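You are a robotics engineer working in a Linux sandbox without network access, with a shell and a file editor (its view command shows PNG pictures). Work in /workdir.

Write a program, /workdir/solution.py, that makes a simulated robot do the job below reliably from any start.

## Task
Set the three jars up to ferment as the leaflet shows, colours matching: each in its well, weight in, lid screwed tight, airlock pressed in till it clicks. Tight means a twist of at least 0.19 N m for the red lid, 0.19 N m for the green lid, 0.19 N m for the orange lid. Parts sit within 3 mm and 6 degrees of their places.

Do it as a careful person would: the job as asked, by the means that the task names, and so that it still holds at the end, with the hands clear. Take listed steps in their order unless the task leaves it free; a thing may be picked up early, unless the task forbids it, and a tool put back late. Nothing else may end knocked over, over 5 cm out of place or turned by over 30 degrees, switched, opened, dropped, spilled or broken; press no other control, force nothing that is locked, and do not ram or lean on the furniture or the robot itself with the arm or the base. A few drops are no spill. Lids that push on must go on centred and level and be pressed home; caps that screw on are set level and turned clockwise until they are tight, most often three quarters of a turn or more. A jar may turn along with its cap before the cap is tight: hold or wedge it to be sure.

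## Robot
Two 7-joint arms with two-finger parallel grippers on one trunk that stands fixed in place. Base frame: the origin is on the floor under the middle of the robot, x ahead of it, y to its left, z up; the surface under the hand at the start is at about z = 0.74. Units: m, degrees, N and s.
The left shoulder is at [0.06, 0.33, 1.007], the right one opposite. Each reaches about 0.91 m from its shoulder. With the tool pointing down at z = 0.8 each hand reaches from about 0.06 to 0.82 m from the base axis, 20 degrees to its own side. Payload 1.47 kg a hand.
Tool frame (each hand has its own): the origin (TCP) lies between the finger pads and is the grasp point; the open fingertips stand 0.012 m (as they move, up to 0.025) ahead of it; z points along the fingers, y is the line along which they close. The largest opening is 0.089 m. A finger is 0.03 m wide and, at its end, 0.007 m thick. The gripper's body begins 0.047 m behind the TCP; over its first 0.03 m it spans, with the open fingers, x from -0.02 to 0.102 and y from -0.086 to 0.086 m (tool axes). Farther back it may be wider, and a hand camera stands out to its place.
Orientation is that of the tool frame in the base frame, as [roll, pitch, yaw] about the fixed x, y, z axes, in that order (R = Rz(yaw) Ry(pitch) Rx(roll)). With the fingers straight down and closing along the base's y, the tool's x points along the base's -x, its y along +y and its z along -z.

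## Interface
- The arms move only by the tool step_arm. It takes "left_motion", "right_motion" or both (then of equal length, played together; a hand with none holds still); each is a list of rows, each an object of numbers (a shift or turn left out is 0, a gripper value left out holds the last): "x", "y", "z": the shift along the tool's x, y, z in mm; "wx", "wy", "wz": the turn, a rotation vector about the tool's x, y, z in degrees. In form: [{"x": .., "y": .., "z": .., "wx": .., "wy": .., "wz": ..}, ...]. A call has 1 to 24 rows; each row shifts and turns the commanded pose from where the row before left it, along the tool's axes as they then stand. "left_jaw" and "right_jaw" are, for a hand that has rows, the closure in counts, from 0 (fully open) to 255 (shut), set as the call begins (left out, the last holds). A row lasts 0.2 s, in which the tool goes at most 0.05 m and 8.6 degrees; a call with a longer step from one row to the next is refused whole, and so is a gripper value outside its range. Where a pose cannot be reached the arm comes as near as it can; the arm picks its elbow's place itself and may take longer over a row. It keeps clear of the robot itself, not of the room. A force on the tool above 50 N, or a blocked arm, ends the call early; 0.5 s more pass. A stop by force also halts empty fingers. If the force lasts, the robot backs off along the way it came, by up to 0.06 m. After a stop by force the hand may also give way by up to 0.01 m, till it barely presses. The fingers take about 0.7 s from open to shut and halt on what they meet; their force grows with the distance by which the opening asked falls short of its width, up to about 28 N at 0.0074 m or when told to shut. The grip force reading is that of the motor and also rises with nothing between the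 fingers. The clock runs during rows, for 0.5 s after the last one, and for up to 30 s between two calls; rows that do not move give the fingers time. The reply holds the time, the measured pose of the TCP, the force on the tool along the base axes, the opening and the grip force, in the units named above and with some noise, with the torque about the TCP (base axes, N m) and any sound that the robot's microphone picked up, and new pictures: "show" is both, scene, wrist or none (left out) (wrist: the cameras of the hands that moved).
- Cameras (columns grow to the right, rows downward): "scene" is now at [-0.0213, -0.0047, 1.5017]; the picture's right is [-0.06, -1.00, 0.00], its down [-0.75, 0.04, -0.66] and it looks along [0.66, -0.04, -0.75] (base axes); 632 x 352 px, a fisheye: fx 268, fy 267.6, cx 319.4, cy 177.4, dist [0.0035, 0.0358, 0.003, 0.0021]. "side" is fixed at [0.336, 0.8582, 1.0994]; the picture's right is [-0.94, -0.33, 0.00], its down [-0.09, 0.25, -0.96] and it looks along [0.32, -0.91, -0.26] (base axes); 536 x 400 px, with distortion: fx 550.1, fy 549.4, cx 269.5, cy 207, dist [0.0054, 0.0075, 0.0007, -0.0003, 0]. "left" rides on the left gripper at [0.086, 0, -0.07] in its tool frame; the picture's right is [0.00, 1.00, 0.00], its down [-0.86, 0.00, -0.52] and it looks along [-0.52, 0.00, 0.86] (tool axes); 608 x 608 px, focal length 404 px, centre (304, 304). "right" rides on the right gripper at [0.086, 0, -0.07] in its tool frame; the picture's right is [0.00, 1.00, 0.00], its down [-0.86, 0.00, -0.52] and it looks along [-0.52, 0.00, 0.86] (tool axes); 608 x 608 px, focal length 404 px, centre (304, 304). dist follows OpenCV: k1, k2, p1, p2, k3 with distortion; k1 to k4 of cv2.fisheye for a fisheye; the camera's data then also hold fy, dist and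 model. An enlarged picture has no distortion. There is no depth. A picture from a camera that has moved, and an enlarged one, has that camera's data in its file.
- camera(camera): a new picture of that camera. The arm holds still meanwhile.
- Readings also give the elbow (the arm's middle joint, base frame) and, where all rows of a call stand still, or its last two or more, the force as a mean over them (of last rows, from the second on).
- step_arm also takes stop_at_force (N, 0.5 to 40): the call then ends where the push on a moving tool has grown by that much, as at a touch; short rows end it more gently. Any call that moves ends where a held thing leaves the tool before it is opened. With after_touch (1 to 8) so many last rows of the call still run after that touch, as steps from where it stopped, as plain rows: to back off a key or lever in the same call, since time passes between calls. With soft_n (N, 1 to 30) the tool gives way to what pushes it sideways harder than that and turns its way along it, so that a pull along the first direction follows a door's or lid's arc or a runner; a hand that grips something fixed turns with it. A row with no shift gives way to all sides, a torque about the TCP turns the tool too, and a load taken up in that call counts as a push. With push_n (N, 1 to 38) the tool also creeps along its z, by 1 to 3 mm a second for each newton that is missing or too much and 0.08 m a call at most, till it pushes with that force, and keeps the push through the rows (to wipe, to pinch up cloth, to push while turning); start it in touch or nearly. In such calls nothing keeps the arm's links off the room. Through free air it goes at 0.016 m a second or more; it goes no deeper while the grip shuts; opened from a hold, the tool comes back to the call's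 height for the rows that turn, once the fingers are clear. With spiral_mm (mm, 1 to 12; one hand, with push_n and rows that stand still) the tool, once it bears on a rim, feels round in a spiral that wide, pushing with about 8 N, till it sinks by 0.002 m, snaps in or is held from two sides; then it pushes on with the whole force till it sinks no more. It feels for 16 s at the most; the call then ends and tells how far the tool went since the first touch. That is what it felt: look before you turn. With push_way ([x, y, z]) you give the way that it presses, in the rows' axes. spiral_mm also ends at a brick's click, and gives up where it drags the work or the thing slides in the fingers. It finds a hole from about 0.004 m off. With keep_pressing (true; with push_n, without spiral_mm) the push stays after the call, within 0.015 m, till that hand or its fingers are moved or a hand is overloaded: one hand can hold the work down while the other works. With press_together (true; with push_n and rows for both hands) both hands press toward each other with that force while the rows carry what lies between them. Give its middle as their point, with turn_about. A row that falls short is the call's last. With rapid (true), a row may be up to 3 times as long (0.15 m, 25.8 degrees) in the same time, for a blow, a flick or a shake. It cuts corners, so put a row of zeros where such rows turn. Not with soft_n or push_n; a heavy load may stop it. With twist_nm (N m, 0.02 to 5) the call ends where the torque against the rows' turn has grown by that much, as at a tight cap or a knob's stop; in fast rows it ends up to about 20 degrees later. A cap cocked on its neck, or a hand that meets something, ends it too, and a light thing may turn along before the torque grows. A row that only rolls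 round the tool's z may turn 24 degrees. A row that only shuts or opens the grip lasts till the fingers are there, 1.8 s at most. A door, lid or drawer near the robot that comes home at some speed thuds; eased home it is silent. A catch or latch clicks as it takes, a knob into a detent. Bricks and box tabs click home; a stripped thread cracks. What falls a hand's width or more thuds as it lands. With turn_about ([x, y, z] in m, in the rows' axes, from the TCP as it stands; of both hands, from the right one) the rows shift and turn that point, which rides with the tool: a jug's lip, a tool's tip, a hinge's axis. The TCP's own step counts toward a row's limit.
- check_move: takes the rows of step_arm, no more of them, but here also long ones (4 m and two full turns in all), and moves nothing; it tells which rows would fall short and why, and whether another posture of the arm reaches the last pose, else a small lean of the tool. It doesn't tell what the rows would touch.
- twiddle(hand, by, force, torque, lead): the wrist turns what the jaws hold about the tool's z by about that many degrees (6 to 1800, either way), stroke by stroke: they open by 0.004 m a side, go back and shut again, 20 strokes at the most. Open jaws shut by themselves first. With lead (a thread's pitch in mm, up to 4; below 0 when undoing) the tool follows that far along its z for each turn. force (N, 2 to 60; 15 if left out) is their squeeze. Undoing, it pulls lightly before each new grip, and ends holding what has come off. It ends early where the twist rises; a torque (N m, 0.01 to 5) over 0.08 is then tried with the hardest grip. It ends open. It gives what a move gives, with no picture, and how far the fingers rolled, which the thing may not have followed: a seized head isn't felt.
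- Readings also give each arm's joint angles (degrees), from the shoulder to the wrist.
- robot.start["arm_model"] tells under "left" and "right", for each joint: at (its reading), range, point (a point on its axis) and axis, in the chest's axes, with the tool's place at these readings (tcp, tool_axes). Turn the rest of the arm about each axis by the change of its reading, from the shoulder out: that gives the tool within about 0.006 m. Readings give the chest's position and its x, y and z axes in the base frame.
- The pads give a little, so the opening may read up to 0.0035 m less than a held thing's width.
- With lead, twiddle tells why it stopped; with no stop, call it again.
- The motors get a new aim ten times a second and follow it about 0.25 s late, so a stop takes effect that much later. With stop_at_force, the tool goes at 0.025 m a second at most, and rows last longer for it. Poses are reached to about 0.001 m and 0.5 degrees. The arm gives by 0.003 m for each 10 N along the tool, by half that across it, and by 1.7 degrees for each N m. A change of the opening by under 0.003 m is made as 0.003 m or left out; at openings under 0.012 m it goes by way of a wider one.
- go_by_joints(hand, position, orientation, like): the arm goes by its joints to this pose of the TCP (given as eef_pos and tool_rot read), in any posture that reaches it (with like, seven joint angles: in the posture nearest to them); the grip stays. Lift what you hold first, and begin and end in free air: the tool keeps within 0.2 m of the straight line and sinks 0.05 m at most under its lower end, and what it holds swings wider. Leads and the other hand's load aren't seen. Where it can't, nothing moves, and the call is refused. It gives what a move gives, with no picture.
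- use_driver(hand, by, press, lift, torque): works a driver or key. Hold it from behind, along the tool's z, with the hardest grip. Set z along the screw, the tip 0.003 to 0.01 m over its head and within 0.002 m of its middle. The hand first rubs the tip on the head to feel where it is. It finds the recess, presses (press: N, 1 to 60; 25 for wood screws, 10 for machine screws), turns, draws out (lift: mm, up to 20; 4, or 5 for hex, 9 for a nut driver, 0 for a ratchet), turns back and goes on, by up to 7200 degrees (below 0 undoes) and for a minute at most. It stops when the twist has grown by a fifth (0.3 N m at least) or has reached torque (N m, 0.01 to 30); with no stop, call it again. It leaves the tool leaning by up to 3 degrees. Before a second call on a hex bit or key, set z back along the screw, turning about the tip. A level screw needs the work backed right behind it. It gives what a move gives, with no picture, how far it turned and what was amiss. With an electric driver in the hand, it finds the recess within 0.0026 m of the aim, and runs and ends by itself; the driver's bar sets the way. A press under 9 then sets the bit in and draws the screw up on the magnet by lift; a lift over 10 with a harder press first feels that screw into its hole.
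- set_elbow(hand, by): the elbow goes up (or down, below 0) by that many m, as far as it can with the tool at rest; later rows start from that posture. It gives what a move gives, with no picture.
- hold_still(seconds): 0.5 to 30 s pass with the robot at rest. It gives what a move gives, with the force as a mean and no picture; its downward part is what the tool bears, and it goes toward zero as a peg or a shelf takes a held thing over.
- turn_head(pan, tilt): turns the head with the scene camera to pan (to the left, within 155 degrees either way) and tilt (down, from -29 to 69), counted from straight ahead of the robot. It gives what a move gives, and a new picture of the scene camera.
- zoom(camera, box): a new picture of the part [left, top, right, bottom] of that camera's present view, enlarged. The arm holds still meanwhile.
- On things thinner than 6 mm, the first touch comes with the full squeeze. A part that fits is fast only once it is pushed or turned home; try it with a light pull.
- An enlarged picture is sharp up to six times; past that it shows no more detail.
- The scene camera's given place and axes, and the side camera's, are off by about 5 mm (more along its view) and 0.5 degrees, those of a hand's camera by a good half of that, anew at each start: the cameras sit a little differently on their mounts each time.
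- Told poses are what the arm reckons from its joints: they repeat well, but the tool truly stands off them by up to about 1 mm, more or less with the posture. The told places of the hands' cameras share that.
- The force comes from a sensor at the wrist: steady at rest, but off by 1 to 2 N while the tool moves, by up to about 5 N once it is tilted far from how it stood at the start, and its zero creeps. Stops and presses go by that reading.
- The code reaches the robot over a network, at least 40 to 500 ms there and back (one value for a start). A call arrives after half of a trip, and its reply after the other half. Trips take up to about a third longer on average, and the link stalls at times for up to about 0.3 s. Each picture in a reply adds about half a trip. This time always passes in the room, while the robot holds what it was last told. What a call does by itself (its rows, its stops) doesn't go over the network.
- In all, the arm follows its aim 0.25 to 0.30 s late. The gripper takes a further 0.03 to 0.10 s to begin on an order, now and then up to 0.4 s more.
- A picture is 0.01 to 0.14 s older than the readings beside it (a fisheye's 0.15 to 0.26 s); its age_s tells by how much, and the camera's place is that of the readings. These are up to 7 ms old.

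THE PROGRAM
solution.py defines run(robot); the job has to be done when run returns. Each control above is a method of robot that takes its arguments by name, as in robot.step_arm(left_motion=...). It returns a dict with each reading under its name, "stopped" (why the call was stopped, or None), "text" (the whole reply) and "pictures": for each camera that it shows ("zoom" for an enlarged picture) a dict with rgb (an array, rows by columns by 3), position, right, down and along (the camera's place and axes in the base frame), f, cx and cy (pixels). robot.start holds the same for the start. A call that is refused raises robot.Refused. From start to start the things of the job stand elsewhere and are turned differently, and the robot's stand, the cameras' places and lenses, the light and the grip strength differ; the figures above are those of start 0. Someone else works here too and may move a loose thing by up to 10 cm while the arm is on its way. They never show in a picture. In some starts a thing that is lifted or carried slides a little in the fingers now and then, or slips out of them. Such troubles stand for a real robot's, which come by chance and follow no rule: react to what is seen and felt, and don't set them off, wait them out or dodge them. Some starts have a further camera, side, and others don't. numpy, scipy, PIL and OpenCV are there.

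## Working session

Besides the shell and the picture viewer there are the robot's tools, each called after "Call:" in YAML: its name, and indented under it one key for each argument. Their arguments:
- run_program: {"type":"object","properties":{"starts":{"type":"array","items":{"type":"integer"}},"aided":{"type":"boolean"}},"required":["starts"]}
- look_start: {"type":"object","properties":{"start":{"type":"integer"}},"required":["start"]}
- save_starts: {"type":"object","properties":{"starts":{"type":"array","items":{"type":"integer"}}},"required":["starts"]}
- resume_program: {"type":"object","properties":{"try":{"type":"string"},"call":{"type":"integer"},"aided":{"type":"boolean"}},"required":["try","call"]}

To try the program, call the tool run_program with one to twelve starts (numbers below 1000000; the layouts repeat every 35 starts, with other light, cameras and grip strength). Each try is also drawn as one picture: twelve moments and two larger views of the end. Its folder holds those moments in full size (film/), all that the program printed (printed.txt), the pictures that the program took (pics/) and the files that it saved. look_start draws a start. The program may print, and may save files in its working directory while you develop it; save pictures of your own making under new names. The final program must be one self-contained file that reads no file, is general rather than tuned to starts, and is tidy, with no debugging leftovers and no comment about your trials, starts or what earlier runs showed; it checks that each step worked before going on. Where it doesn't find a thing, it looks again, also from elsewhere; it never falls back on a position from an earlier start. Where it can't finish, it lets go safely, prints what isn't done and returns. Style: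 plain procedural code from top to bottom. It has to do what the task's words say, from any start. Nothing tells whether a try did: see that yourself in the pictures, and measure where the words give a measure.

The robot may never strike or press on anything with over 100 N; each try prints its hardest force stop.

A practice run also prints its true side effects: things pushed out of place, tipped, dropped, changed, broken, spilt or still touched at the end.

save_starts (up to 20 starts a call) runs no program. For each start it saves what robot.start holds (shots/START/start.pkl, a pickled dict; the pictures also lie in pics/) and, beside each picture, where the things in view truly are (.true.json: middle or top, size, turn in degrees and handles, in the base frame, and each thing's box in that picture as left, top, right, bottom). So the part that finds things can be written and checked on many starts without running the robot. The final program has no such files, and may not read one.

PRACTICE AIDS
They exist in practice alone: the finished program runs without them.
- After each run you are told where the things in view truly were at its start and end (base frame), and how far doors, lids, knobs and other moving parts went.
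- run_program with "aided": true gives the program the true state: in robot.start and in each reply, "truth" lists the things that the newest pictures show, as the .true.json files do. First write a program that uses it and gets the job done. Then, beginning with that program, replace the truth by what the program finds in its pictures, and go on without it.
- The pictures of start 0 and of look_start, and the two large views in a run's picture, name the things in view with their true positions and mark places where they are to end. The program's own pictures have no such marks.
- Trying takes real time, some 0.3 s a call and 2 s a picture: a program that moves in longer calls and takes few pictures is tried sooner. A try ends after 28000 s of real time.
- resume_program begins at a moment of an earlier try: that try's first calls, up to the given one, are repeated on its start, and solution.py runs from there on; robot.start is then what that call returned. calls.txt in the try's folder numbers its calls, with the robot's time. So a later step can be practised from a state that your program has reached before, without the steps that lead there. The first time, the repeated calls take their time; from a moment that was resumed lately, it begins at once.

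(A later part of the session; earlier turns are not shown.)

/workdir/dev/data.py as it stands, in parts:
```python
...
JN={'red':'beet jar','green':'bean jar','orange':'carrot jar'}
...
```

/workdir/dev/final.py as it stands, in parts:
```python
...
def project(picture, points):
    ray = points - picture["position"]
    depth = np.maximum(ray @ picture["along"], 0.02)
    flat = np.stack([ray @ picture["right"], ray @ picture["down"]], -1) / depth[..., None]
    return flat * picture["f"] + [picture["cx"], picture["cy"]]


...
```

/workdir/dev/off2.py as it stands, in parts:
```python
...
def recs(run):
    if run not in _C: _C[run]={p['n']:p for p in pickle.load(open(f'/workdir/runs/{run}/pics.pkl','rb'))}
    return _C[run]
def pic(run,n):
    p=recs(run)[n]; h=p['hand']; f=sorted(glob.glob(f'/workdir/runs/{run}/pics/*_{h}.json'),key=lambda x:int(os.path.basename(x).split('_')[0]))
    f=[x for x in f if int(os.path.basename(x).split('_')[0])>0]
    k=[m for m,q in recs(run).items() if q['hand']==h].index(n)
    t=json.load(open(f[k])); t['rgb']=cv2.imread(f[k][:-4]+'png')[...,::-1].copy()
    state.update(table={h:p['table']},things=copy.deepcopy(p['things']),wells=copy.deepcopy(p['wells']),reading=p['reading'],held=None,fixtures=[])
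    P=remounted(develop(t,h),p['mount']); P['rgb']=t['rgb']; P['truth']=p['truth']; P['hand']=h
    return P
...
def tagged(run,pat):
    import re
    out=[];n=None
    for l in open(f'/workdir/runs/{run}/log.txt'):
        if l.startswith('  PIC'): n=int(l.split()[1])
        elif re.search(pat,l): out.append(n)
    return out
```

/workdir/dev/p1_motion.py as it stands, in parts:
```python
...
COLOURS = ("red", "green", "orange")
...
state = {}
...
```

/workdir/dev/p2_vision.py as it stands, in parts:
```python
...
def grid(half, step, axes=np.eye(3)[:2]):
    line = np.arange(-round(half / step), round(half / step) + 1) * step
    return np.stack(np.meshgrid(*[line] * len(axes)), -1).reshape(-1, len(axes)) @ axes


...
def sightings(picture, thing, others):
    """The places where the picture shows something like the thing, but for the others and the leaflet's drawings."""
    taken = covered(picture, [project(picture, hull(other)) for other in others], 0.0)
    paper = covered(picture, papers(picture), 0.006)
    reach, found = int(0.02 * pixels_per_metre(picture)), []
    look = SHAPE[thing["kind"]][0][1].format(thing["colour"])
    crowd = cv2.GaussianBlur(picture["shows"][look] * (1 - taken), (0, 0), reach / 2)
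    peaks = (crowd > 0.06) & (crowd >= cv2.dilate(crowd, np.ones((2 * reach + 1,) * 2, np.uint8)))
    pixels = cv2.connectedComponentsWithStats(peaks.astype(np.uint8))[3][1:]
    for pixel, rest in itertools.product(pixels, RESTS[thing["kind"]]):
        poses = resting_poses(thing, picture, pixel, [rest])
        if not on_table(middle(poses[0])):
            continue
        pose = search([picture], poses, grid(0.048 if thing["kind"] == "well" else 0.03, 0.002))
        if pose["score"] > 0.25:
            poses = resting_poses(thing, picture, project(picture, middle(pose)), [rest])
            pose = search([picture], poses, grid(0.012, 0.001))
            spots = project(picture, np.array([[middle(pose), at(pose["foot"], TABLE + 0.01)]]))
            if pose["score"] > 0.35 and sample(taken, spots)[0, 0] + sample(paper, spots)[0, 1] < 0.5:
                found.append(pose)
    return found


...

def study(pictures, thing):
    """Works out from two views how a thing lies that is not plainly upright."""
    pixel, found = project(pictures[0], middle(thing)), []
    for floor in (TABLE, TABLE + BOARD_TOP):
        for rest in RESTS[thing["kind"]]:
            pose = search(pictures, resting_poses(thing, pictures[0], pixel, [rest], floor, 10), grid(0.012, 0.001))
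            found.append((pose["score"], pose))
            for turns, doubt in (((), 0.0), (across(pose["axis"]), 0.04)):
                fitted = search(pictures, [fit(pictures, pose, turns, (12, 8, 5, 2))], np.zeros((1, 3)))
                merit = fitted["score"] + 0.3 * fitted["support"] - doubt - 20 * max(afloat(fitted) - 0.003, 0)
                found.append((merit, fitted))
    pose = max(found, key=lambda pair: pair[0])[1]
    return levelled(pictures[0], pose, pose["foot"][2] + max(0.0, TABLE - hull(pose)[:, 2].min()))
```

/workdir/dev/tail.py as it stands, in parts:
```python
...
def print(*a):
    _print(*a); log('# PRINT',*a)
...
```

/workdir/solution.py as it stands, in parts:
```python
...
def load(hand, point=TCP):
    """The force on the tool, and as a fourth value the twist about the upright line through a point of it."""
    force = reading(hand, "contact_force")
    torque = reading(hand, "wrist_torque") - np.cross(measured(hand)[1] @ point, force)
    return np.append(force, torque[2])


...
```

```bash
cd /workdir && cp dev/final_051.py solution.py && grep -E "^# (survey orange jar|locate|study|grip|dragged|PRINT|picked|put down)" runs/065_start4012/log.txt | cut -c1-200 | head -70
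```

```text
# survey orange jar [0.879  0.2067 0.74  ] tilt 0.0 sc 0.61 sup 0.00 err [-39.  -11.3  22. ] true tilt 90 z 0.727 
# study orange jar [0.8673 0.1996 0.7715] tilt 90.0 sc 0.42 sup 0.32 err [ 0.   0.  -0.5] true tilt 90 z 0.727 [0.9397 0.342  0.    ]
# locate left False orange jar [0.8656 0.1989 0.7715] tilt 90.0 sc 0.42 sup 0.00 err [-1.7 -0.6 -0.5] true tilt 90 z 0.727
# locate left False orange jar [0.8794 0.1992 0.763 ] tilt 36.0 sc 0.58 sup 0.00 err [-70.3 -18.8  34.7] true tilt 90 z 0.727
# locate left False orange jar [0.8794 0.1992 0.763 ] tilt 36.0 sc 0.58 sup 0.00 err [-70.3 -18.8  34.7] true tilt 90 z 0.727
# locate left False orange jar [0.8657 0.1957 0.7715] tilt 90.0 sc 0.59 sup 0.00 err [-1.6 -3.8 -0.5] true tilt 90 z 0.727
# PRINT The orange jar: it is nowhere to be seen.
# study orange jar [0.8664 0.1975 0.7724] tilt 90.0 sc 0.43 sup 0.38 err [-0.8 -2.   0.4] true tilt 90 z 0.727 [0.9397 0.342  0.    ]
# locate left True orange jar [0.8664 0.1975 0.7724] tilt 90.0 sc 0.43 sup 0.38 err [-0.8 -2.   0.4] true tilt 90 z 0.727
# dragged orange jar [0.8478 0.1789 0.7724] tilt 90.0 sc 0.43 sup 0.38 err [-10.4 -32.7   0.4] true tilt 90 z 0.729
# study orange jar [0.8626 0.2076 0.7714] tilt 86.8 sc 0.49 sup 0.56 err [1.8 1.7 2.5] true tilt 90 z 0.729 [0.8932 0.4461 0.0564]
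# locate left True orange jar [0.8626 0.2076 0.7714] tilt 86.8 sc 0.49 sup 0.56 err [1.8 1.7 2.5] true tilt 90 z 0.729
# dragged orange jar [0.8441 0.1892 0.7714] tilt 86.8 sc 0.49 sup 0.56 err [-21.6  -4.7   2.5] true tilt 90 z 0.727
# study orange jar [0.8651 0.1954 0.7715] tilt 89.7 sc 0.43 sup 0.53 err [ 0.4 -0.5 -0.3] true tilt 90 z 0.727 [0.9124 0.4093 0.0046]
# locate left True orange jar [0.8651 0.1954 0.7715] tilt 89.7 sc 0.43 sup 0.53 err [ 0.4 -0.5 -0.3] true tilt 90 z 0.727
# dragged orange jar [0.8503 0.1698 0.7715] tilt 89.7 sc 0.43 sup 0.53 err [-25.4   3.9  -0.3] true tilt 90 z 0.74
# study orange jar [0.8882 0.1807 0.74  ] tilt 0.0 sc 0.39 sup 0.06 err [-36.8  -7.3  22. ] true tilt 90 z 0.74 [0. 0. 1.]
# locate left True orange jar [0.8882 0.1807 0.74  ] tilt 0.0 sc 0.39 sup 0.06 err [-36.8  -7.3  22. ] true tilt 90 z 0.74
# grip orange jar left off 25 lean 42 cost 39 direct
# PRINT The orange jar: the fingers did not close on it.
# locate left False orange jar [0.8882 0.1807 0.74  ] tilt 0.0 sc 0.39 sup 0.06 err [-39.8  -3.3  23. ] true tilt 90 z 0.735
# locate left False orange jar [0.6901 0.0307 0.74  ] tilt 0.0 sc 0.44 sup 0.06 err [-237.9 -153.3   23. ] true tilt 90 z 0.735
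# PRINT The orange jar: it is nowhere to be seen.
# study orange jar [0.8733 0.172  0.7748] tilt 92.2 sc 0.34 sup 0.52 err [-2.  -0.4  1.7] true tilt 90 z 0.735 [ 0.9762  0.2134 -0.0379]
# locate left True orange jar [0.8733 0.172  0.7748] tilt 92.2 sc 0.34 sup 0.52 err [-2.  -0.4  1.7] true tilt 90 z 0.735
# dragged orange jar [0.8564 0.1551 0.7748] tilt 92.2 sc 0.34 sup 0.52 err [-16.9 -27.4   0.7] true tilt 90 z 0.735
# study orange jar [0.8721 0.1819 0.7751] tilt 92.4 sc 0.35 sup 0.52 err [-1.2 -0.8  0.8] true tilt 90 z 0.735 [ 0.9773  0.2079 -0.0415]
# locate left True orange jar [0.8721 0.1819 0.7751] tilt 92.4 sc 0.35 sup 0.52 err [-1.2 -0.8  0.8] true tilt 90 z 0.735
# dragged orange jar [0.857  0.1669 0.7751] tilt 92.4 sc 0.35 sup 0.52 err [-14.3 -11.9   0.8] true tilt 90 z 0.736
# study orange jar [0.8695 0.1811 0.7748] tilt 92.2 sc 0.35 sup 0.49 err [-1.1 -1.   0.8] true tilt 90 z 0.736 [ 0.9884  0.1469 -0.0376]
# locate left True orange jar [0.8695 0.1811 0.7748] tilt 92.2 sc 0.35 sup 0.49 err [-1.1 -1.   0.8] true tilt 90 z 0.736
# dragged orange jar [0.8524 0.1639 0.7748] tilt 92.2 sc 0.35 sup 0.49 err [-22.3  40.9   0.8] true tilt 90 z 0.736
# study orange jar [0.8737 0.1318 0.7721] tilt 90.4 sc 0.52 sup 0.52 err [-0.4 -0.1 -0.3] true tilt 90 z 0.737 [ 0.9994 -0.0341 -0.0073]
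# locate left True orange jar [0.8737 0.1318 0.7721] tilt 90.4 sc 0.52 sup 0.52 err [-0.4 -0.1 -0.3] true tilt 90 z 0.737
# dragged orange jar [0.8507 0.145  0.7721] tilt 90.4 sc 0.52 sup 0.52 err [-19.3  -6.8  -0.3] true tilt 90 z 0.728
# PRINT The orange jar: there is no good grip on it.
# study orange jar [0.8691 0.1466 0.7732] tilt 91.1 sc 0.46 sup 0.58 err [-1.  -0.5  0.1] true tilt 90 z 0.728 [ 0.9984  0.0537 -0.0194]
# locate left True orange jar [0.8691 0.1466 0.7732] tilt 91.1 sc 0.46 sup 0.58 err [-1.  -0.5  0.1] true tilt 90 z 0.728
# dragged orange jar [0.8464 0.1526 0.7732] tilt 91.1 sc 0.46 sup 0.58 err [-21.7   4.5   0.1] true tilt 90 z 0.728
# study orange jar [0.8681 0.1469 0.7729] tilt 90.9 sc 0.45 sup 0.53 err [-0.1  0.1  0. ] true tilt 90 z 0.728 [ 0.9969  0.0767 -0.0163]
# locate left True orange jar [0.8681 0.1469 0.7729] tilt 90.9 sc 0.45 sup 0.53 err [-0.1  0.1  0. ] true tilt 90 z 0.728
# dragged orange jar [0.8454 0.153  0.7729] tilt 90.9 sc 0.45 sup 0.53 err [-25.8  24.1   0. ] true tilt 90 z 0.738
# study orange jar [0.8709 0.1314 0.7715] tilt 90.0 sc 0.50 sup 0.35 err [-0.1 -1.6 -0.5] true tilt 90 z 0.738 [1. 0. 0.]
# locate left True orange jar [0.8709 0.1314 0.7715] tilt 90.0 sc 0.50 sup 0.35 err [-0.1 -1.6 -0.5] true tilt 90 z 0.738
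# dragged orange jar [0.8457 0.1459 0.7715] tilt 90.0 sc 0.50 sup 0.35 err [-18.3 -34.1  -0.5] true tilt 90 z 0.73
# study orange jar [0.8831 0.169  0.74  ] tilt 0.0 sc 0.36 sup 0.35 err [-34.9 -11.   22. ] true tilt 90 z 0.73 [0. 0. 1.]
# locate left True orange jar [0.8831 0.169  0.74  ] tilt 0.0 sc 0.36 sup 0.35 err [-34.9 -11.   22. ] true tilt 90 z 0.73
# grip orange jar left off 26 lean 52 cost 21 direct
# PRINT The orange jar: it is no longer there.
# study orange jar [0.8859 0.1706 0.74  ] tilt 0.0 sc 0.34 sup 0.06 err [-32.1  -9.4  22. ] true tilt 90 z 0.73 [0. 0. 1.]
# locate left False orange jar [0.8832 0.171  0.74  ] tilt 0.0 sc 0.39 sup 0.35 err [-34.8  -9.   22. ] true tilt 90 z 0.73
# locate left False orange jar [0.8866 0.1704 0.74  ] tilt 0.0 sc 0.64 sup 0.35 err [-31.4  -9.6  22. ] true tilt 90 z 0.73
# locate left False orange jar [0.6895 0.0307 0.74  ] tilt 0.0 sc 0.46 sup 0.35 err [-228.5 -149.3   22. ] true tilt 90 z 0.73
# PRINT The orange jar: it is nowhere to be seen.
# study orange jar [0.883  0.1691 0.74  ] tilt 0.0 sc 0.35 sup 0.35 err [-35.  -10.9  22. ] true tilt 90 z 0.73 [0. 0. 1.]
# locate left True orange jar [0.883  0.1691 0.74  ] tilt 0.0 sc 0.35 sup 0.35 err [-35.  -10.9  22. ] true tilt 90 z 0.73
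# grip orange jar left off -19 lean 42 cost 48 direct
# PRINT The orange jar: the fingers did not close on it.
# locate left False orange jar [0.883  0.1691 0.74  ] tilt 0.0 sc 0.35 sup 0.35 err [-45.   -7.9  23. ] true tilt 90 z 0.729
# locate left False orange jar [0.6893 0.0309 0.74  ] tilt 0.0 sc 0.44 sup 0.35 err [-238.7 -146.1   23. ] true tilt 90 z 0.729
# PRINT The orange jar: it is nowhere to be seen.
# study orange jar [0.8743 0.1607 0.7774] tilt 94.0 sc 0.39 sup 0.41 err [-2.  -0.9  2.7] true tilt 90 z 0.729 [ 0.9565  0.2835 -0.0691]
# locate left True orange jar [0.8743 0.1607 0.7774] tilt 94.0 sc 0.39 sup 0.41 err [-2.  -0.9  2.7] true tilt 90 z 0.729
# dragged orange jar [0.8691 0.1607 0.7774] tilt 94.0 sc 0.39 sup 0.41 err [-6.3  7.1  1.7] true tilt 90 z 0.727
# study orange jar [0.8722 0.1561 0.7765] tilt 93.3 sc 0.40 sup 0.43 err [-2.3 -0.3  1.4] true tilt 90 z 0.727 [ 0.9707  0.2331 -0.0578]
# locate left True orange jar [0.8722 0.1561 0.7765] tilt 93.3 sc 0.40 sup 0.43 err [-2.3 -0.3  1.4] true tilt 90 z 0.727
# dragged orange jar [0.8666 0.1505 0.7765] tilt 93.3 sc 0.40 sup 0.43 err [-4.  -0.9  1.4] true tilt 90 z 0.727
# study orange jar [0.8707 0.1506 0.7715] tilt 89.9 sc 0.43 sup 0.51 err [ 0.1 -0.2 -0.4] true tilt 90 z 0.727 [0.9694 0.2454 0.001 ]
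# locate left True orange jar [0.8707 0.1506 0.7715] tilt 89.9 sc 0.43 sup 0.51 err [ 0.1 -0.2 -0.4] true tilt 90 z 0.727
# dragged orange jar [0.8426 0.1581 0.7715] tilt 89.9 sc 0.43 sup 0.51 err [ -6.  -49.6  -0.4] true tilt 90 z 0.727
```

```bash
cd /workdir && n=$(grep -n "# dragged" runs/065_start4012/log.txt | head -1 | cut -d: -f1); sed -n "$((n-20)),$((n))p" runs/065_start4012/log.txt | cut -c1-190; cat dev/base.py | head -40; cat dev/pic.py
```

```text
89 256.6 l 0.8255 0.1712 0.9062 | -179.9 -21.9 -11.7 F 0.0 0.0 -0.6 T 0.01 -0.04 0.01 g 0.0888 q 8 54 7 52 -7 51 3
  PIC 90 left
# study orange jar [0.8664 0.1975 0.7724] tilt 90.0 sc 0.43 sup 0.38 err [-0.8 -2.   0.4] true tilt 90 z 0.727 [0.9397 0.342  0.    ]
# locate left True orange jar [0.8664 0.1975 0.7724] tilt 90.0 sc 0.43 sup 0.38 err [-0.8 -2.   0.4] true tilt 90 z 0.727
91 260.7 l 0.8705 0.2108 0.9077 | 179.7 -45.0 21.8 F 0.2 0.1 -0.6 T 0.01 -0.08 0.03 g 0.0 q 24 56 -21 61 -18 28 52
92 264.8 l 0.8704 0.21 0.8295 | 179.7 -44.9 21.8 F 0.4 0.4 0.1 T 0.02 -0.1 0.03 g 0.0 q 23 64 -22 60 -21 22 58 stopped in row 17 (left hand): the force on the tool changed by as much as was 
93 265.8 l 0.8704 0.2095 0.8295 | 179.5 -45.3 21.9 F 1.0 1.0 3.4 T 0.03 -0.12 0.06 g 0.0 q 24 64 -22 61 -21 21 59
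94 266.6 l 0.8709 0.2087 0.8294 | 179.3 -45.4 22.0 F -0.6 0.4 6.2 T 0.02 -0.09 0.08 g 0.0 q 24 64 -22 61 -21 21 59
95 267.7 l 0.8693 0.206 0.83 | 179.2 -45.7 22.1 F 2.9 1.7 6.8 T 0.05 -0.19 0.06 g 0.0 q 24 64 -23 61 -21 21 60
96 268.7 l 0.8651 0.2016 0.8304 | 179.2 -45.8 22.1 F 2.3 1.2 7.6 T 0.04 -0.21 0.04 g 0.0 q 25 63 -24 63 -21 20 61
97 269.7 l 0.8615 0.1985 0.8305 | 179.0 -45.8 22.2 F 1.6 0.7 8.1 T 0.03 -0.2 0.01 g 0.0 q 26 62 -24 64 -21 20 61
98 270.8 l 0.8568 0.1921 0.8299 | 178.9 -45.6 22.1 F 0.7 -0.3 8.6 T -0.01 -0.14 0.01 g 0.0 q 27 61 -25 66 -22 19 62
99 271.8 l 0.8524 0.1882 0.8288 | 178.8 -45.5 22.2 F 0.1 -1.1 7.6 T -0.03 -0.13 0.04 g 0.0 q 28 61 -25 67 -22 19 63
100 272.8 l 0.848 0.1847 0.8269 | 179.1 -45.3 22.0 F -0.7 -0.5 6.7 T 0.0 -0.06 0.02 g 0.0 q 29 60 -25 68 -22 19 63
101 273.8 l 0.8438 0.1826 0.8251 | 179.4 -45.3 21.9 F -2.0 0.2 6.6 T 0.03 -0.06 0.02 g 0.0 q 30 60 -26 70 -22 19 64
102 274.8 l 0.8391 0.1786 0.8226 | 179.5 -45.1 21.9 F -2.2 -0.1 5.1 T 0.04 0.0 0.08 g 0.0 q 31 60 -26 71 -22 19 65
103 275.8 l 0.836 0.1752 0.8202 | 179.6 -45.1 21.8 F -1.6 0.2 4.3 T 0.05 -0.04 0.04 g 0.0 q 31 59 -27 71 -23 18 66
104 276.9 l 0.8315 0.1721 0.8153 | 179.7 -44.9 21.7 F -0.4 0.1 1.4 T 0.03 -0.07 0.04 g 0.0 q 32 59 -27 72 -23 18 66
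105 278.1 l 0.8315 0.1723 0.8152 | 179.7 -44.9 21.8 F -0.4 0.1 1.5 T 0.04 -0.07 0.05 g 0.0 q 32 59 -27 72 -23 18 66
106 279.7 l 0.832 0.1728 0.9052 | 179.7 -44.8 21.8 F 0.4 0.0 -1.0 T 0.03 -0.1 0.05 g 0.0 q 31 50 -25 73 -22 25 60
# dragged orange jar [0.8478 0.1789 0.7724] tilt 90.0 sc 0.43 sup 0.38 err [-10.4 -32.7   0.4] true tilt 90 z 0.729
import math, time
import cv2
import numpy as np
from scipy.spatial.transform import Rotation as Rot
from scipy.optimize import least_squares
np.set_printoptions(precision=4,suppress=True)
S={}
def tool(az,tilt,spin=0.0):
    return (Rot.from_euler('z',az,degrees=True)*Rot.from_euler('y',-tilt,degrees=True)*Rot.from_euler('z',spin,degrees=True)*Rot.from_euler('x',180,degrees=True)).as_matrix()
def call(name,**kw):
    r=getattr(S['robot'],name)(**kw); S['n']=S.get('n',0)+1
    if 'left_eef_pos' in r: S['last']=r
    if r.get('truth'): S['truth']=r['truth']
    return r
def pose(h):
    r=S['last']; return np.array(r[h+'_eef_pos']),Rot.from_euler('xyz',r[h+'_tool_rot'],degrees=True).as_matrix()
def fk(h,q):
    m=S['robot'].start['arm_model'][h] if 'arm_model' in S['robot'].start else S['model'][h]
    R=np.eye(3); t=np.zeros(3); pts=[]; axs=[]; chest=np.array([0,0,1.007])
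    for i in range(7):
        p=R@np.array(m['point'][i])+t; a=R@np.array(m['axis'][i]); a/=np.linalg.norm(a)
        pts.append(p+chest); axs.append(a)
        Q=Rot.from_rotvec(a*np.radians(q[i]-m['at'][i])).as_matrix()
        R=Q@R; t=Q@(t-p)+p
    return R@np.array(m['tcp'])+t+chest, R@np.array(m['tool_axes']).T, np.array(pts), np.array(axs)
def rows(p0,R0,p1,R1,step=0.04,turn=7.0):
    rv=Rot.from_matrix(R0.T@R1).as_rotvec(degrees=True)
    n=max(1,math.ceil(np.linalg.norm(p1-p0)/step),math.ceil(np.linalg.norm(rv)/turn))
    out=[];R=R0
    for i in range(n):
        d=R.T@(p1-p0)/n*1000; w=rv/n
        out.append(dict(zip(('x','y','z','wx','wy','wz'),map(float,[*d,*w]))))
        R=R@Rot.from_rotvec(w,degrees=True).as_matrix()
    return out
def brief(h,r,tag=''):
    t=r['text'].split('\n'); extra=[l[:230].replace('the commanded pose now lies on the row\'s line, as far along as the tool got','') for l in t if not l.startswith(('left_','right_','chest','head','t:')) and 'joints allow' not in l]
    f=lambda v:' '.join(map(str,v))
    if tag or extra: print(tag,h[0],S.get('n'),f(r[h+'_eef_pos']),'|',f(r[h+'_tool_rot']),'F',f(r[h+'_contact_force']),'T',f(r[h+'_wrist_torque']),'gap',r[h+'_finger_gap'],*extra)
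def move(h,p,R=None,step=0.04,turn=7.0,jaw=None,tag='',**kw):
    p0,R0=pose(h); R=R0 if R is None else R
import json,glob,cv2,numpy as np
from scipy.optimize import least_squares
def rundir(n): return glob.glob(f'/workdir/runs/{n:03d}_*')[0]
def loadpic(n,k):
    f=glob.glob(rundir(n)+f'/pics/{k:03d}_*.json')[0] if isinstance(k,int) else rundir(n)+f'/pics/{k}.json'
    return loadf(f)
def loadf(f):
    d={a:(np.array(b) if isinstance(b,list) else b) for a,b in json.load(open(f)).items()}
    d['rgb']=cv2.imread(f[:-5]+'.png')[...,::-1].copy(); return d
def proj(pic,P):
    d=np.asarray(P,float)-pic['position']; z=d@pic['along']
    return np.stack([pic['cx']+pic['f']*(d@pic['right'])/z,pic['cy']+pic['f']*(d@pic['down'])/z],-1)
def back(pic,u,v,z):
    d=pic['along']+(u-pic['cx'])/pic['f']*pic['right']+(v-pic['cy'])/pic['f']*pic['down']
    return pic['position']+d*(z-pic['position'][2])/d[2]
def circ(c,r,z,n=180):
    a=np.linspace(0,2*np.pi,n); return np.stack([c[0]+r*np.cos(a),c[1]+r*np.sin(a),np.full(n,z)],1)
def draw(pic,curves,k=2,gain=1.0):
    im=cv2.resize(cv2.convertScaleAbs(pic['rgb'][...,::-1],alpha=gain),None,fx=k,fy=k,interpolation=cv2.INTER_CUBIC)
    for c in curves:
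        for u,v in proj(pic,c): cv2.circle(im,(int(u*k),int(v*k)),1,(0,255,255),-1)
    return im
```

```bash
cd /workdir && cmp solution.py dev/final_051.py && echo "solution.py is the tested version"; cd dev && cat > t66.py <<'E'
import pickle,sys,glob,json,cv2,numpy as np
exec(open('final_051.py').read())
from pic import loadf
run='065_start4012'
P=pickle.load(open(f'../runs/{run}/pics.pkl','rb'))
print(len(P),[p['n'] for p in P][:40])
print(sorted(glob.glob(f'../runs/{run}/pics/*left.png'))[:30])
E
python3 t66.py; sed -n 1,30p t53.py
```

```text
solution.py is the tested version
178 [7, 9, 11, 13, 15, 18, 20, 22, 24, 26, 28, 30, 32, 38, 40, 46, 52, 54, 56, 58, 60, 62, 65, 67, 69, 71, 73, 75, 80, 86, 88, 90, 108, 110, 112, 130, 132, 134, 153, 155]
['../runs/065_start4012/pics/072_left.png', '../runs/065_start4012/pics/074_left.png', '../runs/065_start4012/pics/077_left.png', '../runs/065_start4012/pics/079_left.png', '../runs/065_start4012/pics/082_left.png', '../runs/065_start4012/pics/084_left.png', '../runs/065_start4012/pics/086_left.png', '../runs/065_start4012/pics/088_left.png', '../runs/065_start4012/pics/095_left.png', '../runs/065_start4012/pics/098_left.png', '../runs/065_start4012/pics/104_left.png', '../runs/065_start4012/pics/111_left.png', '../runs/065_start4012/pics/113_left.png', '../runs/065_start4012/pics/116_left.png', '../runs/065_start4012/pics/118_left.png', '../runs/065_start4012/pics/120_left.png', '../runs/065_start4012/pics/123_left.png', '../runs/065_start4012/pics/144_left.png', '../runs/065_start4012/pics/150_left.png', '../runs/065_start4012/pics/152_left.png', '../runs/065_start4012/pics/154_left.png', '../runs/065_start4012/pics/174_left.png', '../runs/065_start4012/pics/176_left.png', '../runs/065_start4012/pics/178_left.png', '../runs/065_start4012/pics/198_left.png',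 '../runs/065_start4012/pics/200_left.png', '../runs/065_start4012/pics/202_left.png', '../runs/065_start4012/pics/222_left.png', '../runs/065_start4012/pics/224_left.png', '../runs/065_start4012/pics/226_left.png']
# all airlock sightings in saved hand pictures, with the cap's own answer and the truth
exec(open('/workdir/dev/off2.py').read())
import multiprocessing as mp
def cap_answer(P,pose):
    keep=SHAPE['airlock']; SHAPE['airlock']=[keep[0]]+[(p,None) for p,_ in keep[1:]]
    try: return float(likeness(P,pose,np.zeros((1,3)))[0])
    finally: SHAPE['airlock']=keep
def one(job):
    run,n=job; out=[]
    try: P=pic(run,n)
    except Exception as e: return []
    for c in COLOURS:
        T=[t for t in P['truth'] if t['name']==f'{c} airlock']; th=state['things']['airlock',c]
        if th['placed']: continue
        for s in sightings(P,th,known(th)):
            ctr=s['foot']+s['axis']*0.0415; d=apart(ctr,T[0]['centre']) if T else 9
            ok=bool(T) and d<0.02 and (T[0]['tilt']<20)==upright(s)
            near=bool(T) and d<0.07
            out.append((run,n,c,bool(upright(s)),ok,near,s['score'],cap_answer(P,s),fit([P],s)['support'],ctr.round(3)))
    return out
if __name__=='__main__':
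    jobs=[]
    for d in sorted(glob.glob('/workdir/runs/0*_start*')):
        run=os.path.basename(d)
        if int(run[:3])<27 or not os.path.exists(d+'/pics.pkl') or not os.path.exists(d+'/log.txt'): continue
        if 'survey' not in open(d+'/log.txt').read(3000): continue
        ns=set(tagged(run,r'^# stand red'))|set(tagged(run,r'^# study \w+ airlock')[:4])
        if int(run[:3])>=44: ns|=set(tagged(run,r'^# locate \w+ \w+ \w+ (airlock|lid)'))
        jobs+=[(run,n) for n in sorted(n for n in ns if n)]
    print(len(jobs)); t0=time.time()
```

```bash
cd /workdir/dev && cat off2.py; cat > t66.py <<'E'
exec(open('/workdir/dev/off2.py').read())
run='065_start4012'
ims=[]
for n in (38,88,132,153):
    P=pic(run,n); T=[t for t in P['truth'] if t['name']=='carrot jar'][0]
    c=project(P,np.array(T['centre'])).astype(int); x0=int(np.clip(c[0]-150,0,308)); y0=int(np.clip(c[1]-150,0,308))
    rgb=P['rgb'][y0:y0+300,x0:x0+300,::-1]; m=(P['shows']['orange jar'][y0:y0+300,x0:x0+300]*255).astype(np.uint8)
    ims.append(np.vstack([rgb,cv2.cvtColor(m,cv2.COLOR_GRAY2BGR)])); print(n,T)
cv2.imwrite('m.png',np.hstack(ims))
E
python3 t66.py
```

```text
import sys,time,collections,pickle,os,json,glob,copy; sys.path.insert(0,'/workdir/dev')
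for f in ('p1_motion','p2_vision','p3_finding','p4_handling','p5_steps'): exec(open(f'/workdir/dev/{f}.py').read())
from data import sheet,JN
np.set_printoptions(precision=4,suppress=True,linewidth=200)
_C={}
def recs(run):
    if run not in _C: _C[run]={p['n']:p for p in pickle.load(open(f'/workdir/runs/{run}/pics.pkl','rb'))}
    return _C[run]
def pic(run,n):
    p=recs(run)[n]; h=p['hand']; f=sorted(glob.glob(f'/workdir/runs/{run}/pics/*_{h}.json'),key=lambda x:int(os.path.basename(x).split('_')[0]))
    f=[x for x in f if int(os.path.basename(x).split('_')[0])>0]
    k=[m for m,q in recs(run).items() if q['hand']==h].index(n)
    t=json.load(open(f[k])); t['rgb']=cv2.imread(f[k][:-4]+'png')[...,::-1].copy()
    state.update(table={h:p['table']},things=copy.deepcopy(p['things']),wells=copy.deepcopy(p['wells']),reading=p['reading'],held=None,fixtures=[])
    P=remounted(develop(t,h),p['mount']); P['rgb']=t['rgb']; P['truth']=p['truth']; P['hand']=h
    return P
def draw(P,things,gain=1.3,parts=None):
    im=cv2.convertScaleAbs(P['rgb'],alpha=gain)
    for t in things:
        for prof,_ in parts or SHAPE[t['kind']]:
            h=cv2.convexHull(np.round((project(P,surface(t,prof))-0.5)*16).astype(np.int32)); cv2.polylines(im,[h],True,(255,255,0),1,cv2.LINE_AA,4)
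    return im
def tru(P,kind,c,near=None):
    name={'jar':JN.get(c),'mouth':JN.get(c),'weight':'glass weight'}.get(kind) or f'{c} {kind}'
    L=[t for t in P['truth'] if t['name']==name]
    if near is not None: L.sort(key=lambda t:apart(t['centre'],near))
    return L and dict(new_thing(kind,c),foot=at(L[0]['centre'],L[0]['foot_top_z'][0]),tilt=L[0]['tilt'],centre=np.array(L[0]['centre']))
def tagged(run,pat):
    import re
    out=[];n=None
    for l in open(f'/workdir/runs/{run}/log.txt'):
        if l.startswith('  PIC'): n=int(l.split()[1])
        elif re.search(pat,l): out.append(n)
    return out
38 {'name': 'carrot jar', 'centre': [0.918, 0.218, 0.772], 'size': [0.063, 0.063, 0.108], 'yaw': -68.0, 'tilt': 90, 'foot_top_z': [0.727, 0.816]}
88 {'name': 'carrot jar', 'centre': [0.918, 0.218, 0.772], 'size': [0.063, 0.063, 0.108], 'yaw': -68.0, 'tilt': 90, 'foot_top_z': [0.727, 0.816]}
132 {'name': 'carrot jar', 'centre': [0.914, 0.218, 0.772], 'size': [0.063, 0.063, 0.108], 'yaw': -66.0, 'tilt': 90, 'foot_top_z': [0.727, 0.816]}
153 {'name': 'carrot jar', 'centre': [0.925, 0.188, 0.772], 'size': [0.063, 0.063, 0.108], 'yaw': -77.0, 'tilt': 90, 'foot_top_z': [0.74, 0.804]}
```

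View /workdir/dev/m.png

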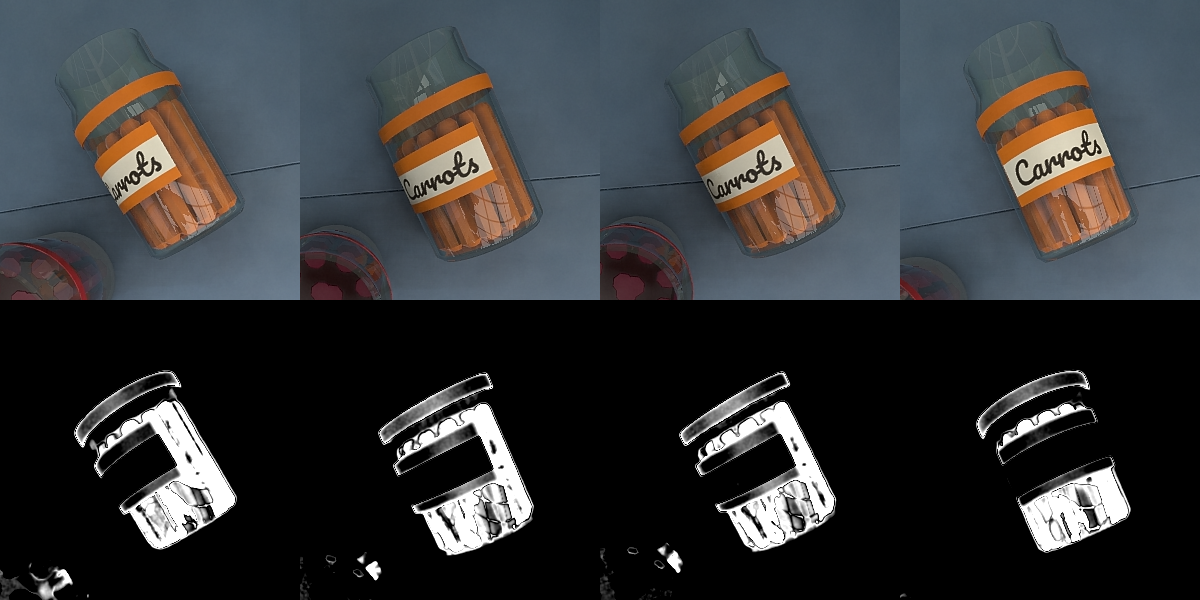

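```bash
cd /workdir/dev && cp bak051/p*.py . && cmp <(cat p1_motion.py p2_vision.py p3_finding.py p4_handling.py p5_steps.py) final_051.py && cat > t67.py <<'E'
exec(open('/workdir/dev/off2.py').read())
import multiprocessing as mp, re, inspect as _i
SRC=open('/workdir/dev/p2_vision.py').read(); i=SRC.index('def study('); SRC=SRC[i:]
def variant(half):
    g=dict(globals()); exec(SRC.replace('grid(0.012, 0.001)',f'grid({half}, 0.001)'),g); return g['study']
V=[variant(0.012),variant(0.036)]
def one(job):
    run,n,c=job; ns=sorted(recs(run)); k=ns.index(n)
    try: A=pic(run,ns[k-1]); B=pic(run,n)
    except Exception as e: return None
    th=state['things']['jar',c]; T=[t for t in B['truth'] or [] if t['name']==JN[c]]
    if not T: return None
    out=f'{run} {n} {c} true tilt {T[0]["tilt"]} '
    for f in V:
        t0=time.process_time(); p=f([A,B],th); e=np.linalg.norm(p['foot']+p['axis']*0.054-T[0]['centre'])*1000
        out+=f'| err {e:5.1f} tilt {math.degrees(math.acos(min(1,p["axis"][2]))):3.0f} sc {p["score"]:.2f} sup {p.get("support",0):.2f} {time.process_time()-t0:.1f}s '
    return out
if __name__=='__main__':
    jobs=[]
    for d in sorted(glob.glob('/workdir/runs/0*_start*')):
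        run=os.path.basename(d)
        if int(run[:3])<26 or not os.path.exists(d+'/pics.pkl') or not os.path.exists(d+'/log.txt'): continue
        for c in COLOURS: jobs+=[(run,n,c) for n in tagged(run,rf'^# study {c} jar') if n]
    print(len(jobs))
    with mp.Pool(min(8,os.cpu_count())) as pool:
        for r in pool.imap(one,jobs):
            if r: print(r)
E
OMP_NUM_THREADS=1 timeout 550 python3 t67.py | cut -c1-170
```

```text
60
026_start12 116 red true tilt 90 | err   4.7 tilt  96 sc 0.52 sup 0.41 1.0s | err   4.7 tilt  96 sc 0.52 sup 0.41 1.2s 
026_start12 126 red true tilt 90 | err   4.5 tilt  96 sc 0.52 sup 0.37 1.0s | err   4.5 tilt  96 sc 0.52 sup 0.37 1.3s 
026_start12 136 red true tilt 90 | err   0.9 tilt  91 sc 0.56 sup 0.58 1.0s | err   0.9 tilt  91 sc 0.56 sup 0.58 1.3s 
026_start12 146 red true tilt 90 | err   0.9 tilt  90 sc 0.56 sup 0.61 1.0s | err   0.9 tilt  90 sc 0.56 sup 0.61 1.2s 
026_start12 156 red true tilt 90 | err   0.8 tilt  90 sc 0.56 sup 0.61 1.0s | err   0.8 tilt  90 sc 0.56 sup 0.61 1.3s 
026_start12 166 red true tilt 90 | err   4.7 tilt  96 sc 0.52 sup 0.42 1.0s | err   4.7 tilt  96 sc 0.52 sup 0.42 1.2s 
026_start12 176 red true tilt 90 | err   4.7 tilt  96 sc 0.52 sup 0.41 1.0s | err   4.7 tilt  96 sc 0.52 sup 0.41 1.2s 
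027_start12 109 red true tilt 90 | err   1.6 tilt  89 sc 0.52 sup 0.39 1.0s | err   1.6 tilt  89 sc 0.52 sup 0.39 1.4s 
027_start12 124 red true tilt 90 | err   3.9 tilt  90 sc 0.54 sup 0.52 1.0s | err   4.0 tilt  90 sc 0.54 sup 0.52 1.4s 
027_start12 142 red true tilt 90 | err   1.2 tilt  89 sc 0.54 sup 0.67 1.0s | err   1.2 tilt  89 sc 0.54 sup 0.67 1.2s 
027_start89 73 green true tilt 0 | err   1.3 tilt   0 sc 0.72 sup 0.31 1.0s | err   1.3 tilt   0 sc 0.72 sup 0.31 1.2s 
031_start76 52 orange true tilt 90 | err   0.9 tilt  90 sc 0.49 sup 0.43 1.0s | err   0.9 tilt  90 sc 0.49 sup 0.43 1.3s 
031_start76 70 orange true tilt 90 | err   0.8 tilt  90 sc 0.42 sup 0.38 1.0s | err   0.8 tilt  90 sc 0.42 sup 0.38 1.3s 
031_start87 106 red true tilt 90 | err   1.6 tilt  91 sc 0.64 sup 0.67 1.0s | err   1.6 tilt  91 sc 0.64 sup 0.67 1.3s 
031_start87 121 red true tilt 90 | err   0.6 tilt  90 sc 0.66 sup 0.59 1.0s | err   0.6 tilt  90 sc 0.66 sup 0.59 1.3s 
031_start87 142 red true tilt 90 | err   1.2 tilt  90 sc 0.66 sup 0.66 1.0s | err   1.2 tilt  90 sc 0.66 sup 0.66 1.3s 
034_start110 48 orange true tilt 0 | err   0.7 tilt   0 sc 0.66 sup 0.43 1.0s | err   0.7 tilt   0 sc 0.66 sup 0.43 1.2s 
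035_start159 64 green true tilt 0 | err   0.4 tilt   0 sc 0.72 sup 0.49 0.9s | err   0.4 tilt   0 sc 0.72 sup 0.49 1.2s 
042_start191 67 green true tilt 0 | err   0.5 tilt   0 sc 0.79 sup 0.25 0.9s | err   0.5 tilt   0 sc 0.79 sup 0.25 1.1s 
044_start221 56 green true tilt 0 | err   0.2 tilt   0 sc 0.72 sup 0.38 0.8s | err   0.2 tilt   0 sc 0.72 sup 0.38 1.1s 
049_start65 82 red true tilt 0 | err   1.6 tilt   0 sc 0.75 sup 0.66 0.9s | err   1.6 tilt   0 sc 0.75 sup 0.66 1.1s 
063_start3002 81 red true tilt 0 | err   2.6 tilt   0 sc 0.76 sup 0.69 0.9s | err   2.6 tilt   0 sc 0.76 sup 0.69 1.1s 
063_start3005 84 red true tilt 0 | err   1.8 tilt   0 sc 0.78 sup 0.68 0.9s | err   1.8 tilt   0 sc 0.78 sup 0.68 1.1s 
063_start3008 32 orange true tilt 0 | err   2.3 tilt   0 sc 0.79 sup 0.59 0.8s | err   2.3 tilt   0 sc 0.79 sup 0.59 1.1s 
065_start4012 32 orange true tilt 90 | err   0.5 tilt  90 sc 0.42 sup 0.32 1.0s | err   0.5 tilt  90 sc 0.42 sup 0.32 1.2s 
065_start4012 90 orange true tilt 90 | err   2.2 tilt  90 sc 0.43 sup 0.38 1.0s | err   2.2 tilt  90 sc 0.43 sup 0.38 1.3s 
065_start4012 112 orange true tilt 90 | err   3.5 tilt  87 sc 0.49 sup 0.56 1.0s | err   3.5 tilt  87 sc 0.49 sup 0.56 1.3s 
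065_start4012 134 orange true tilt 90 | err   0.6 tilt  90 sc 0.43 sup 0.53 1.0s | err   0.8 tilt  90 sc 0.43 sup 0.53 1.3s 
065_start4012 157 orange true tilt 90 | err  43.5 tilt   0 sc 0.39 sup 0.06 0.9s | err  43.5 tilt   0 sc 0.39 sup 0.06 1.2s 
065_start4012 223 orange true tilt 90 | err   2.6 tilt  92 sc 0.34 sup 0.52 0.9s | err   2.7 tilt  92 sc 0.35 sup 0.52 1.3s 
065_start4012 244 orange true tilt 90 | err   1.7 tilt  92 sc 0.35 sup 0.52 0.9s | err   1.8 tilt  92 sc 0.35 sup 0.51 1.2s 
065_start4012 264 orange true tilt 90 | err   1.7 tilt  92 sc 0.35 sup 0.49 1.0s | err   0.6 tilt  90 sc 0.34 sup 0.46 1.2s 
065_start4012 285 orange true tilt 90 | err   0.5 tilt  90 sc 0.52 sup 0.52 1.0s | err   0.5 tilt  90 sc 0.52 sup 0.52 1.3s 
065_start4012 311 orange true tilt 90 | err   1.2 tilt  91 sc 0.46 sup 0.58 1.0s | err   1.2 tilt  91 sc 0.46 sup 0.58 1.2s 
065_start4012 332 orange true tilt 90 | err   0.1 tilt  91 sc 0.45 sup 0.53 1.0s | err   0.1 tilt  91 sc 0.45 sup 0.53 1.2s 
065_start4012 353 orange true tilt 90 | err   1.7 tilt  90 sc 0.50 sup 0.35 1.0s | err   1.7 tilt  90 sc 0.50 sup 0.35 1.2s 
065_start4012 376 orange true tilt 90 | err  42.7 tilt   0 sc 0.36 sup 0.35 1.1s | err   1.7 tilt  90 sc 0.34 sup 0.22 1.2s 
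065_start4012 389 orange true tilt 90 | err  40.0 tilt   0 sc 0.34 sup 0.06 1.0s | err   0.7 tilt  90 sc 0.38 sup 0.51 1.3s 
065_start4012 444 orange true tilt 90 | err  42.7 tilt   0 sc 0.35 sup 0.35 0.9s | err   1.7 tilt  90 sc 0.37 sup 0.32 1.3s 
065_start4012 509 orange true tilt 90 | err   3.5 tilt  94 sc 0.39 sup 0.41 1.0s | err   3.5 tilt  94 sc 0.39 sup 0.42 1.2s 
065_start4012 523 orange true tilt 90 | err   2.7 tilt  93 sc 0.40 sup 0.43 1.0s | err   2.7 tilt  93 sc 0.40 sup 0.43 1.3s 
065_start4012 538 orange true tilt 90 | err   0.5 tilt  90 sc 0.43 sup 0.51 1.0s | err   2.8 tilt  94 sc 0.43 sup 0.40 1.3s 
065_start4012 561 orange true tilt 90 | err   1.0 tilt  90 sc 0.44 sup 0.55 0.9s | err   1.0 tilt  90 sc 0.44 sup 0.55 1.2s 
065_start4012 574 orange true tilt 90 | err   0.6 tilt  90 sc 0.43 sup 0.54 0.9s | err   0.6 tilt  90 sc 0.43 sup 0.54 1.2s 
065_start4012 587 orange true tilt 90 | err   0.7 tilt  90 sc 0.44 sup 0.54 0.9s | err   0.8 tilt  89 sc 0.44 sup 0.67 1.2s 
065_start4012 610 orange true tilt 90 | err   0.4 tilt  89 sc 0.36 sup 0.61 0.9s | err   0.7 tilt  90 sc 0.34 sup 0.24 1.2s 
065_start4012 623 orange true tilt 90 | err   0.6 tilt  90 sc 0.36 sup 0.51 0.9s | err   0.7 tilt  90 sc 0.36 sup 0.53 1.2s 
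065_start4012 636 orange true tilt 90 | err   0.8 tilt  90 sc 0.36 sup 0.61 0.9s | err   0.8 tilt  90 sc 0.36 sup 0.62 1.2s 
065_start4012 660 orange true tilt 90 | err  45.3 tilt   0 sc 0.35 sup 0.61 1.0s | err   0.8 tilt  90 sc 0.37 sup 0.49 1.2s 
```

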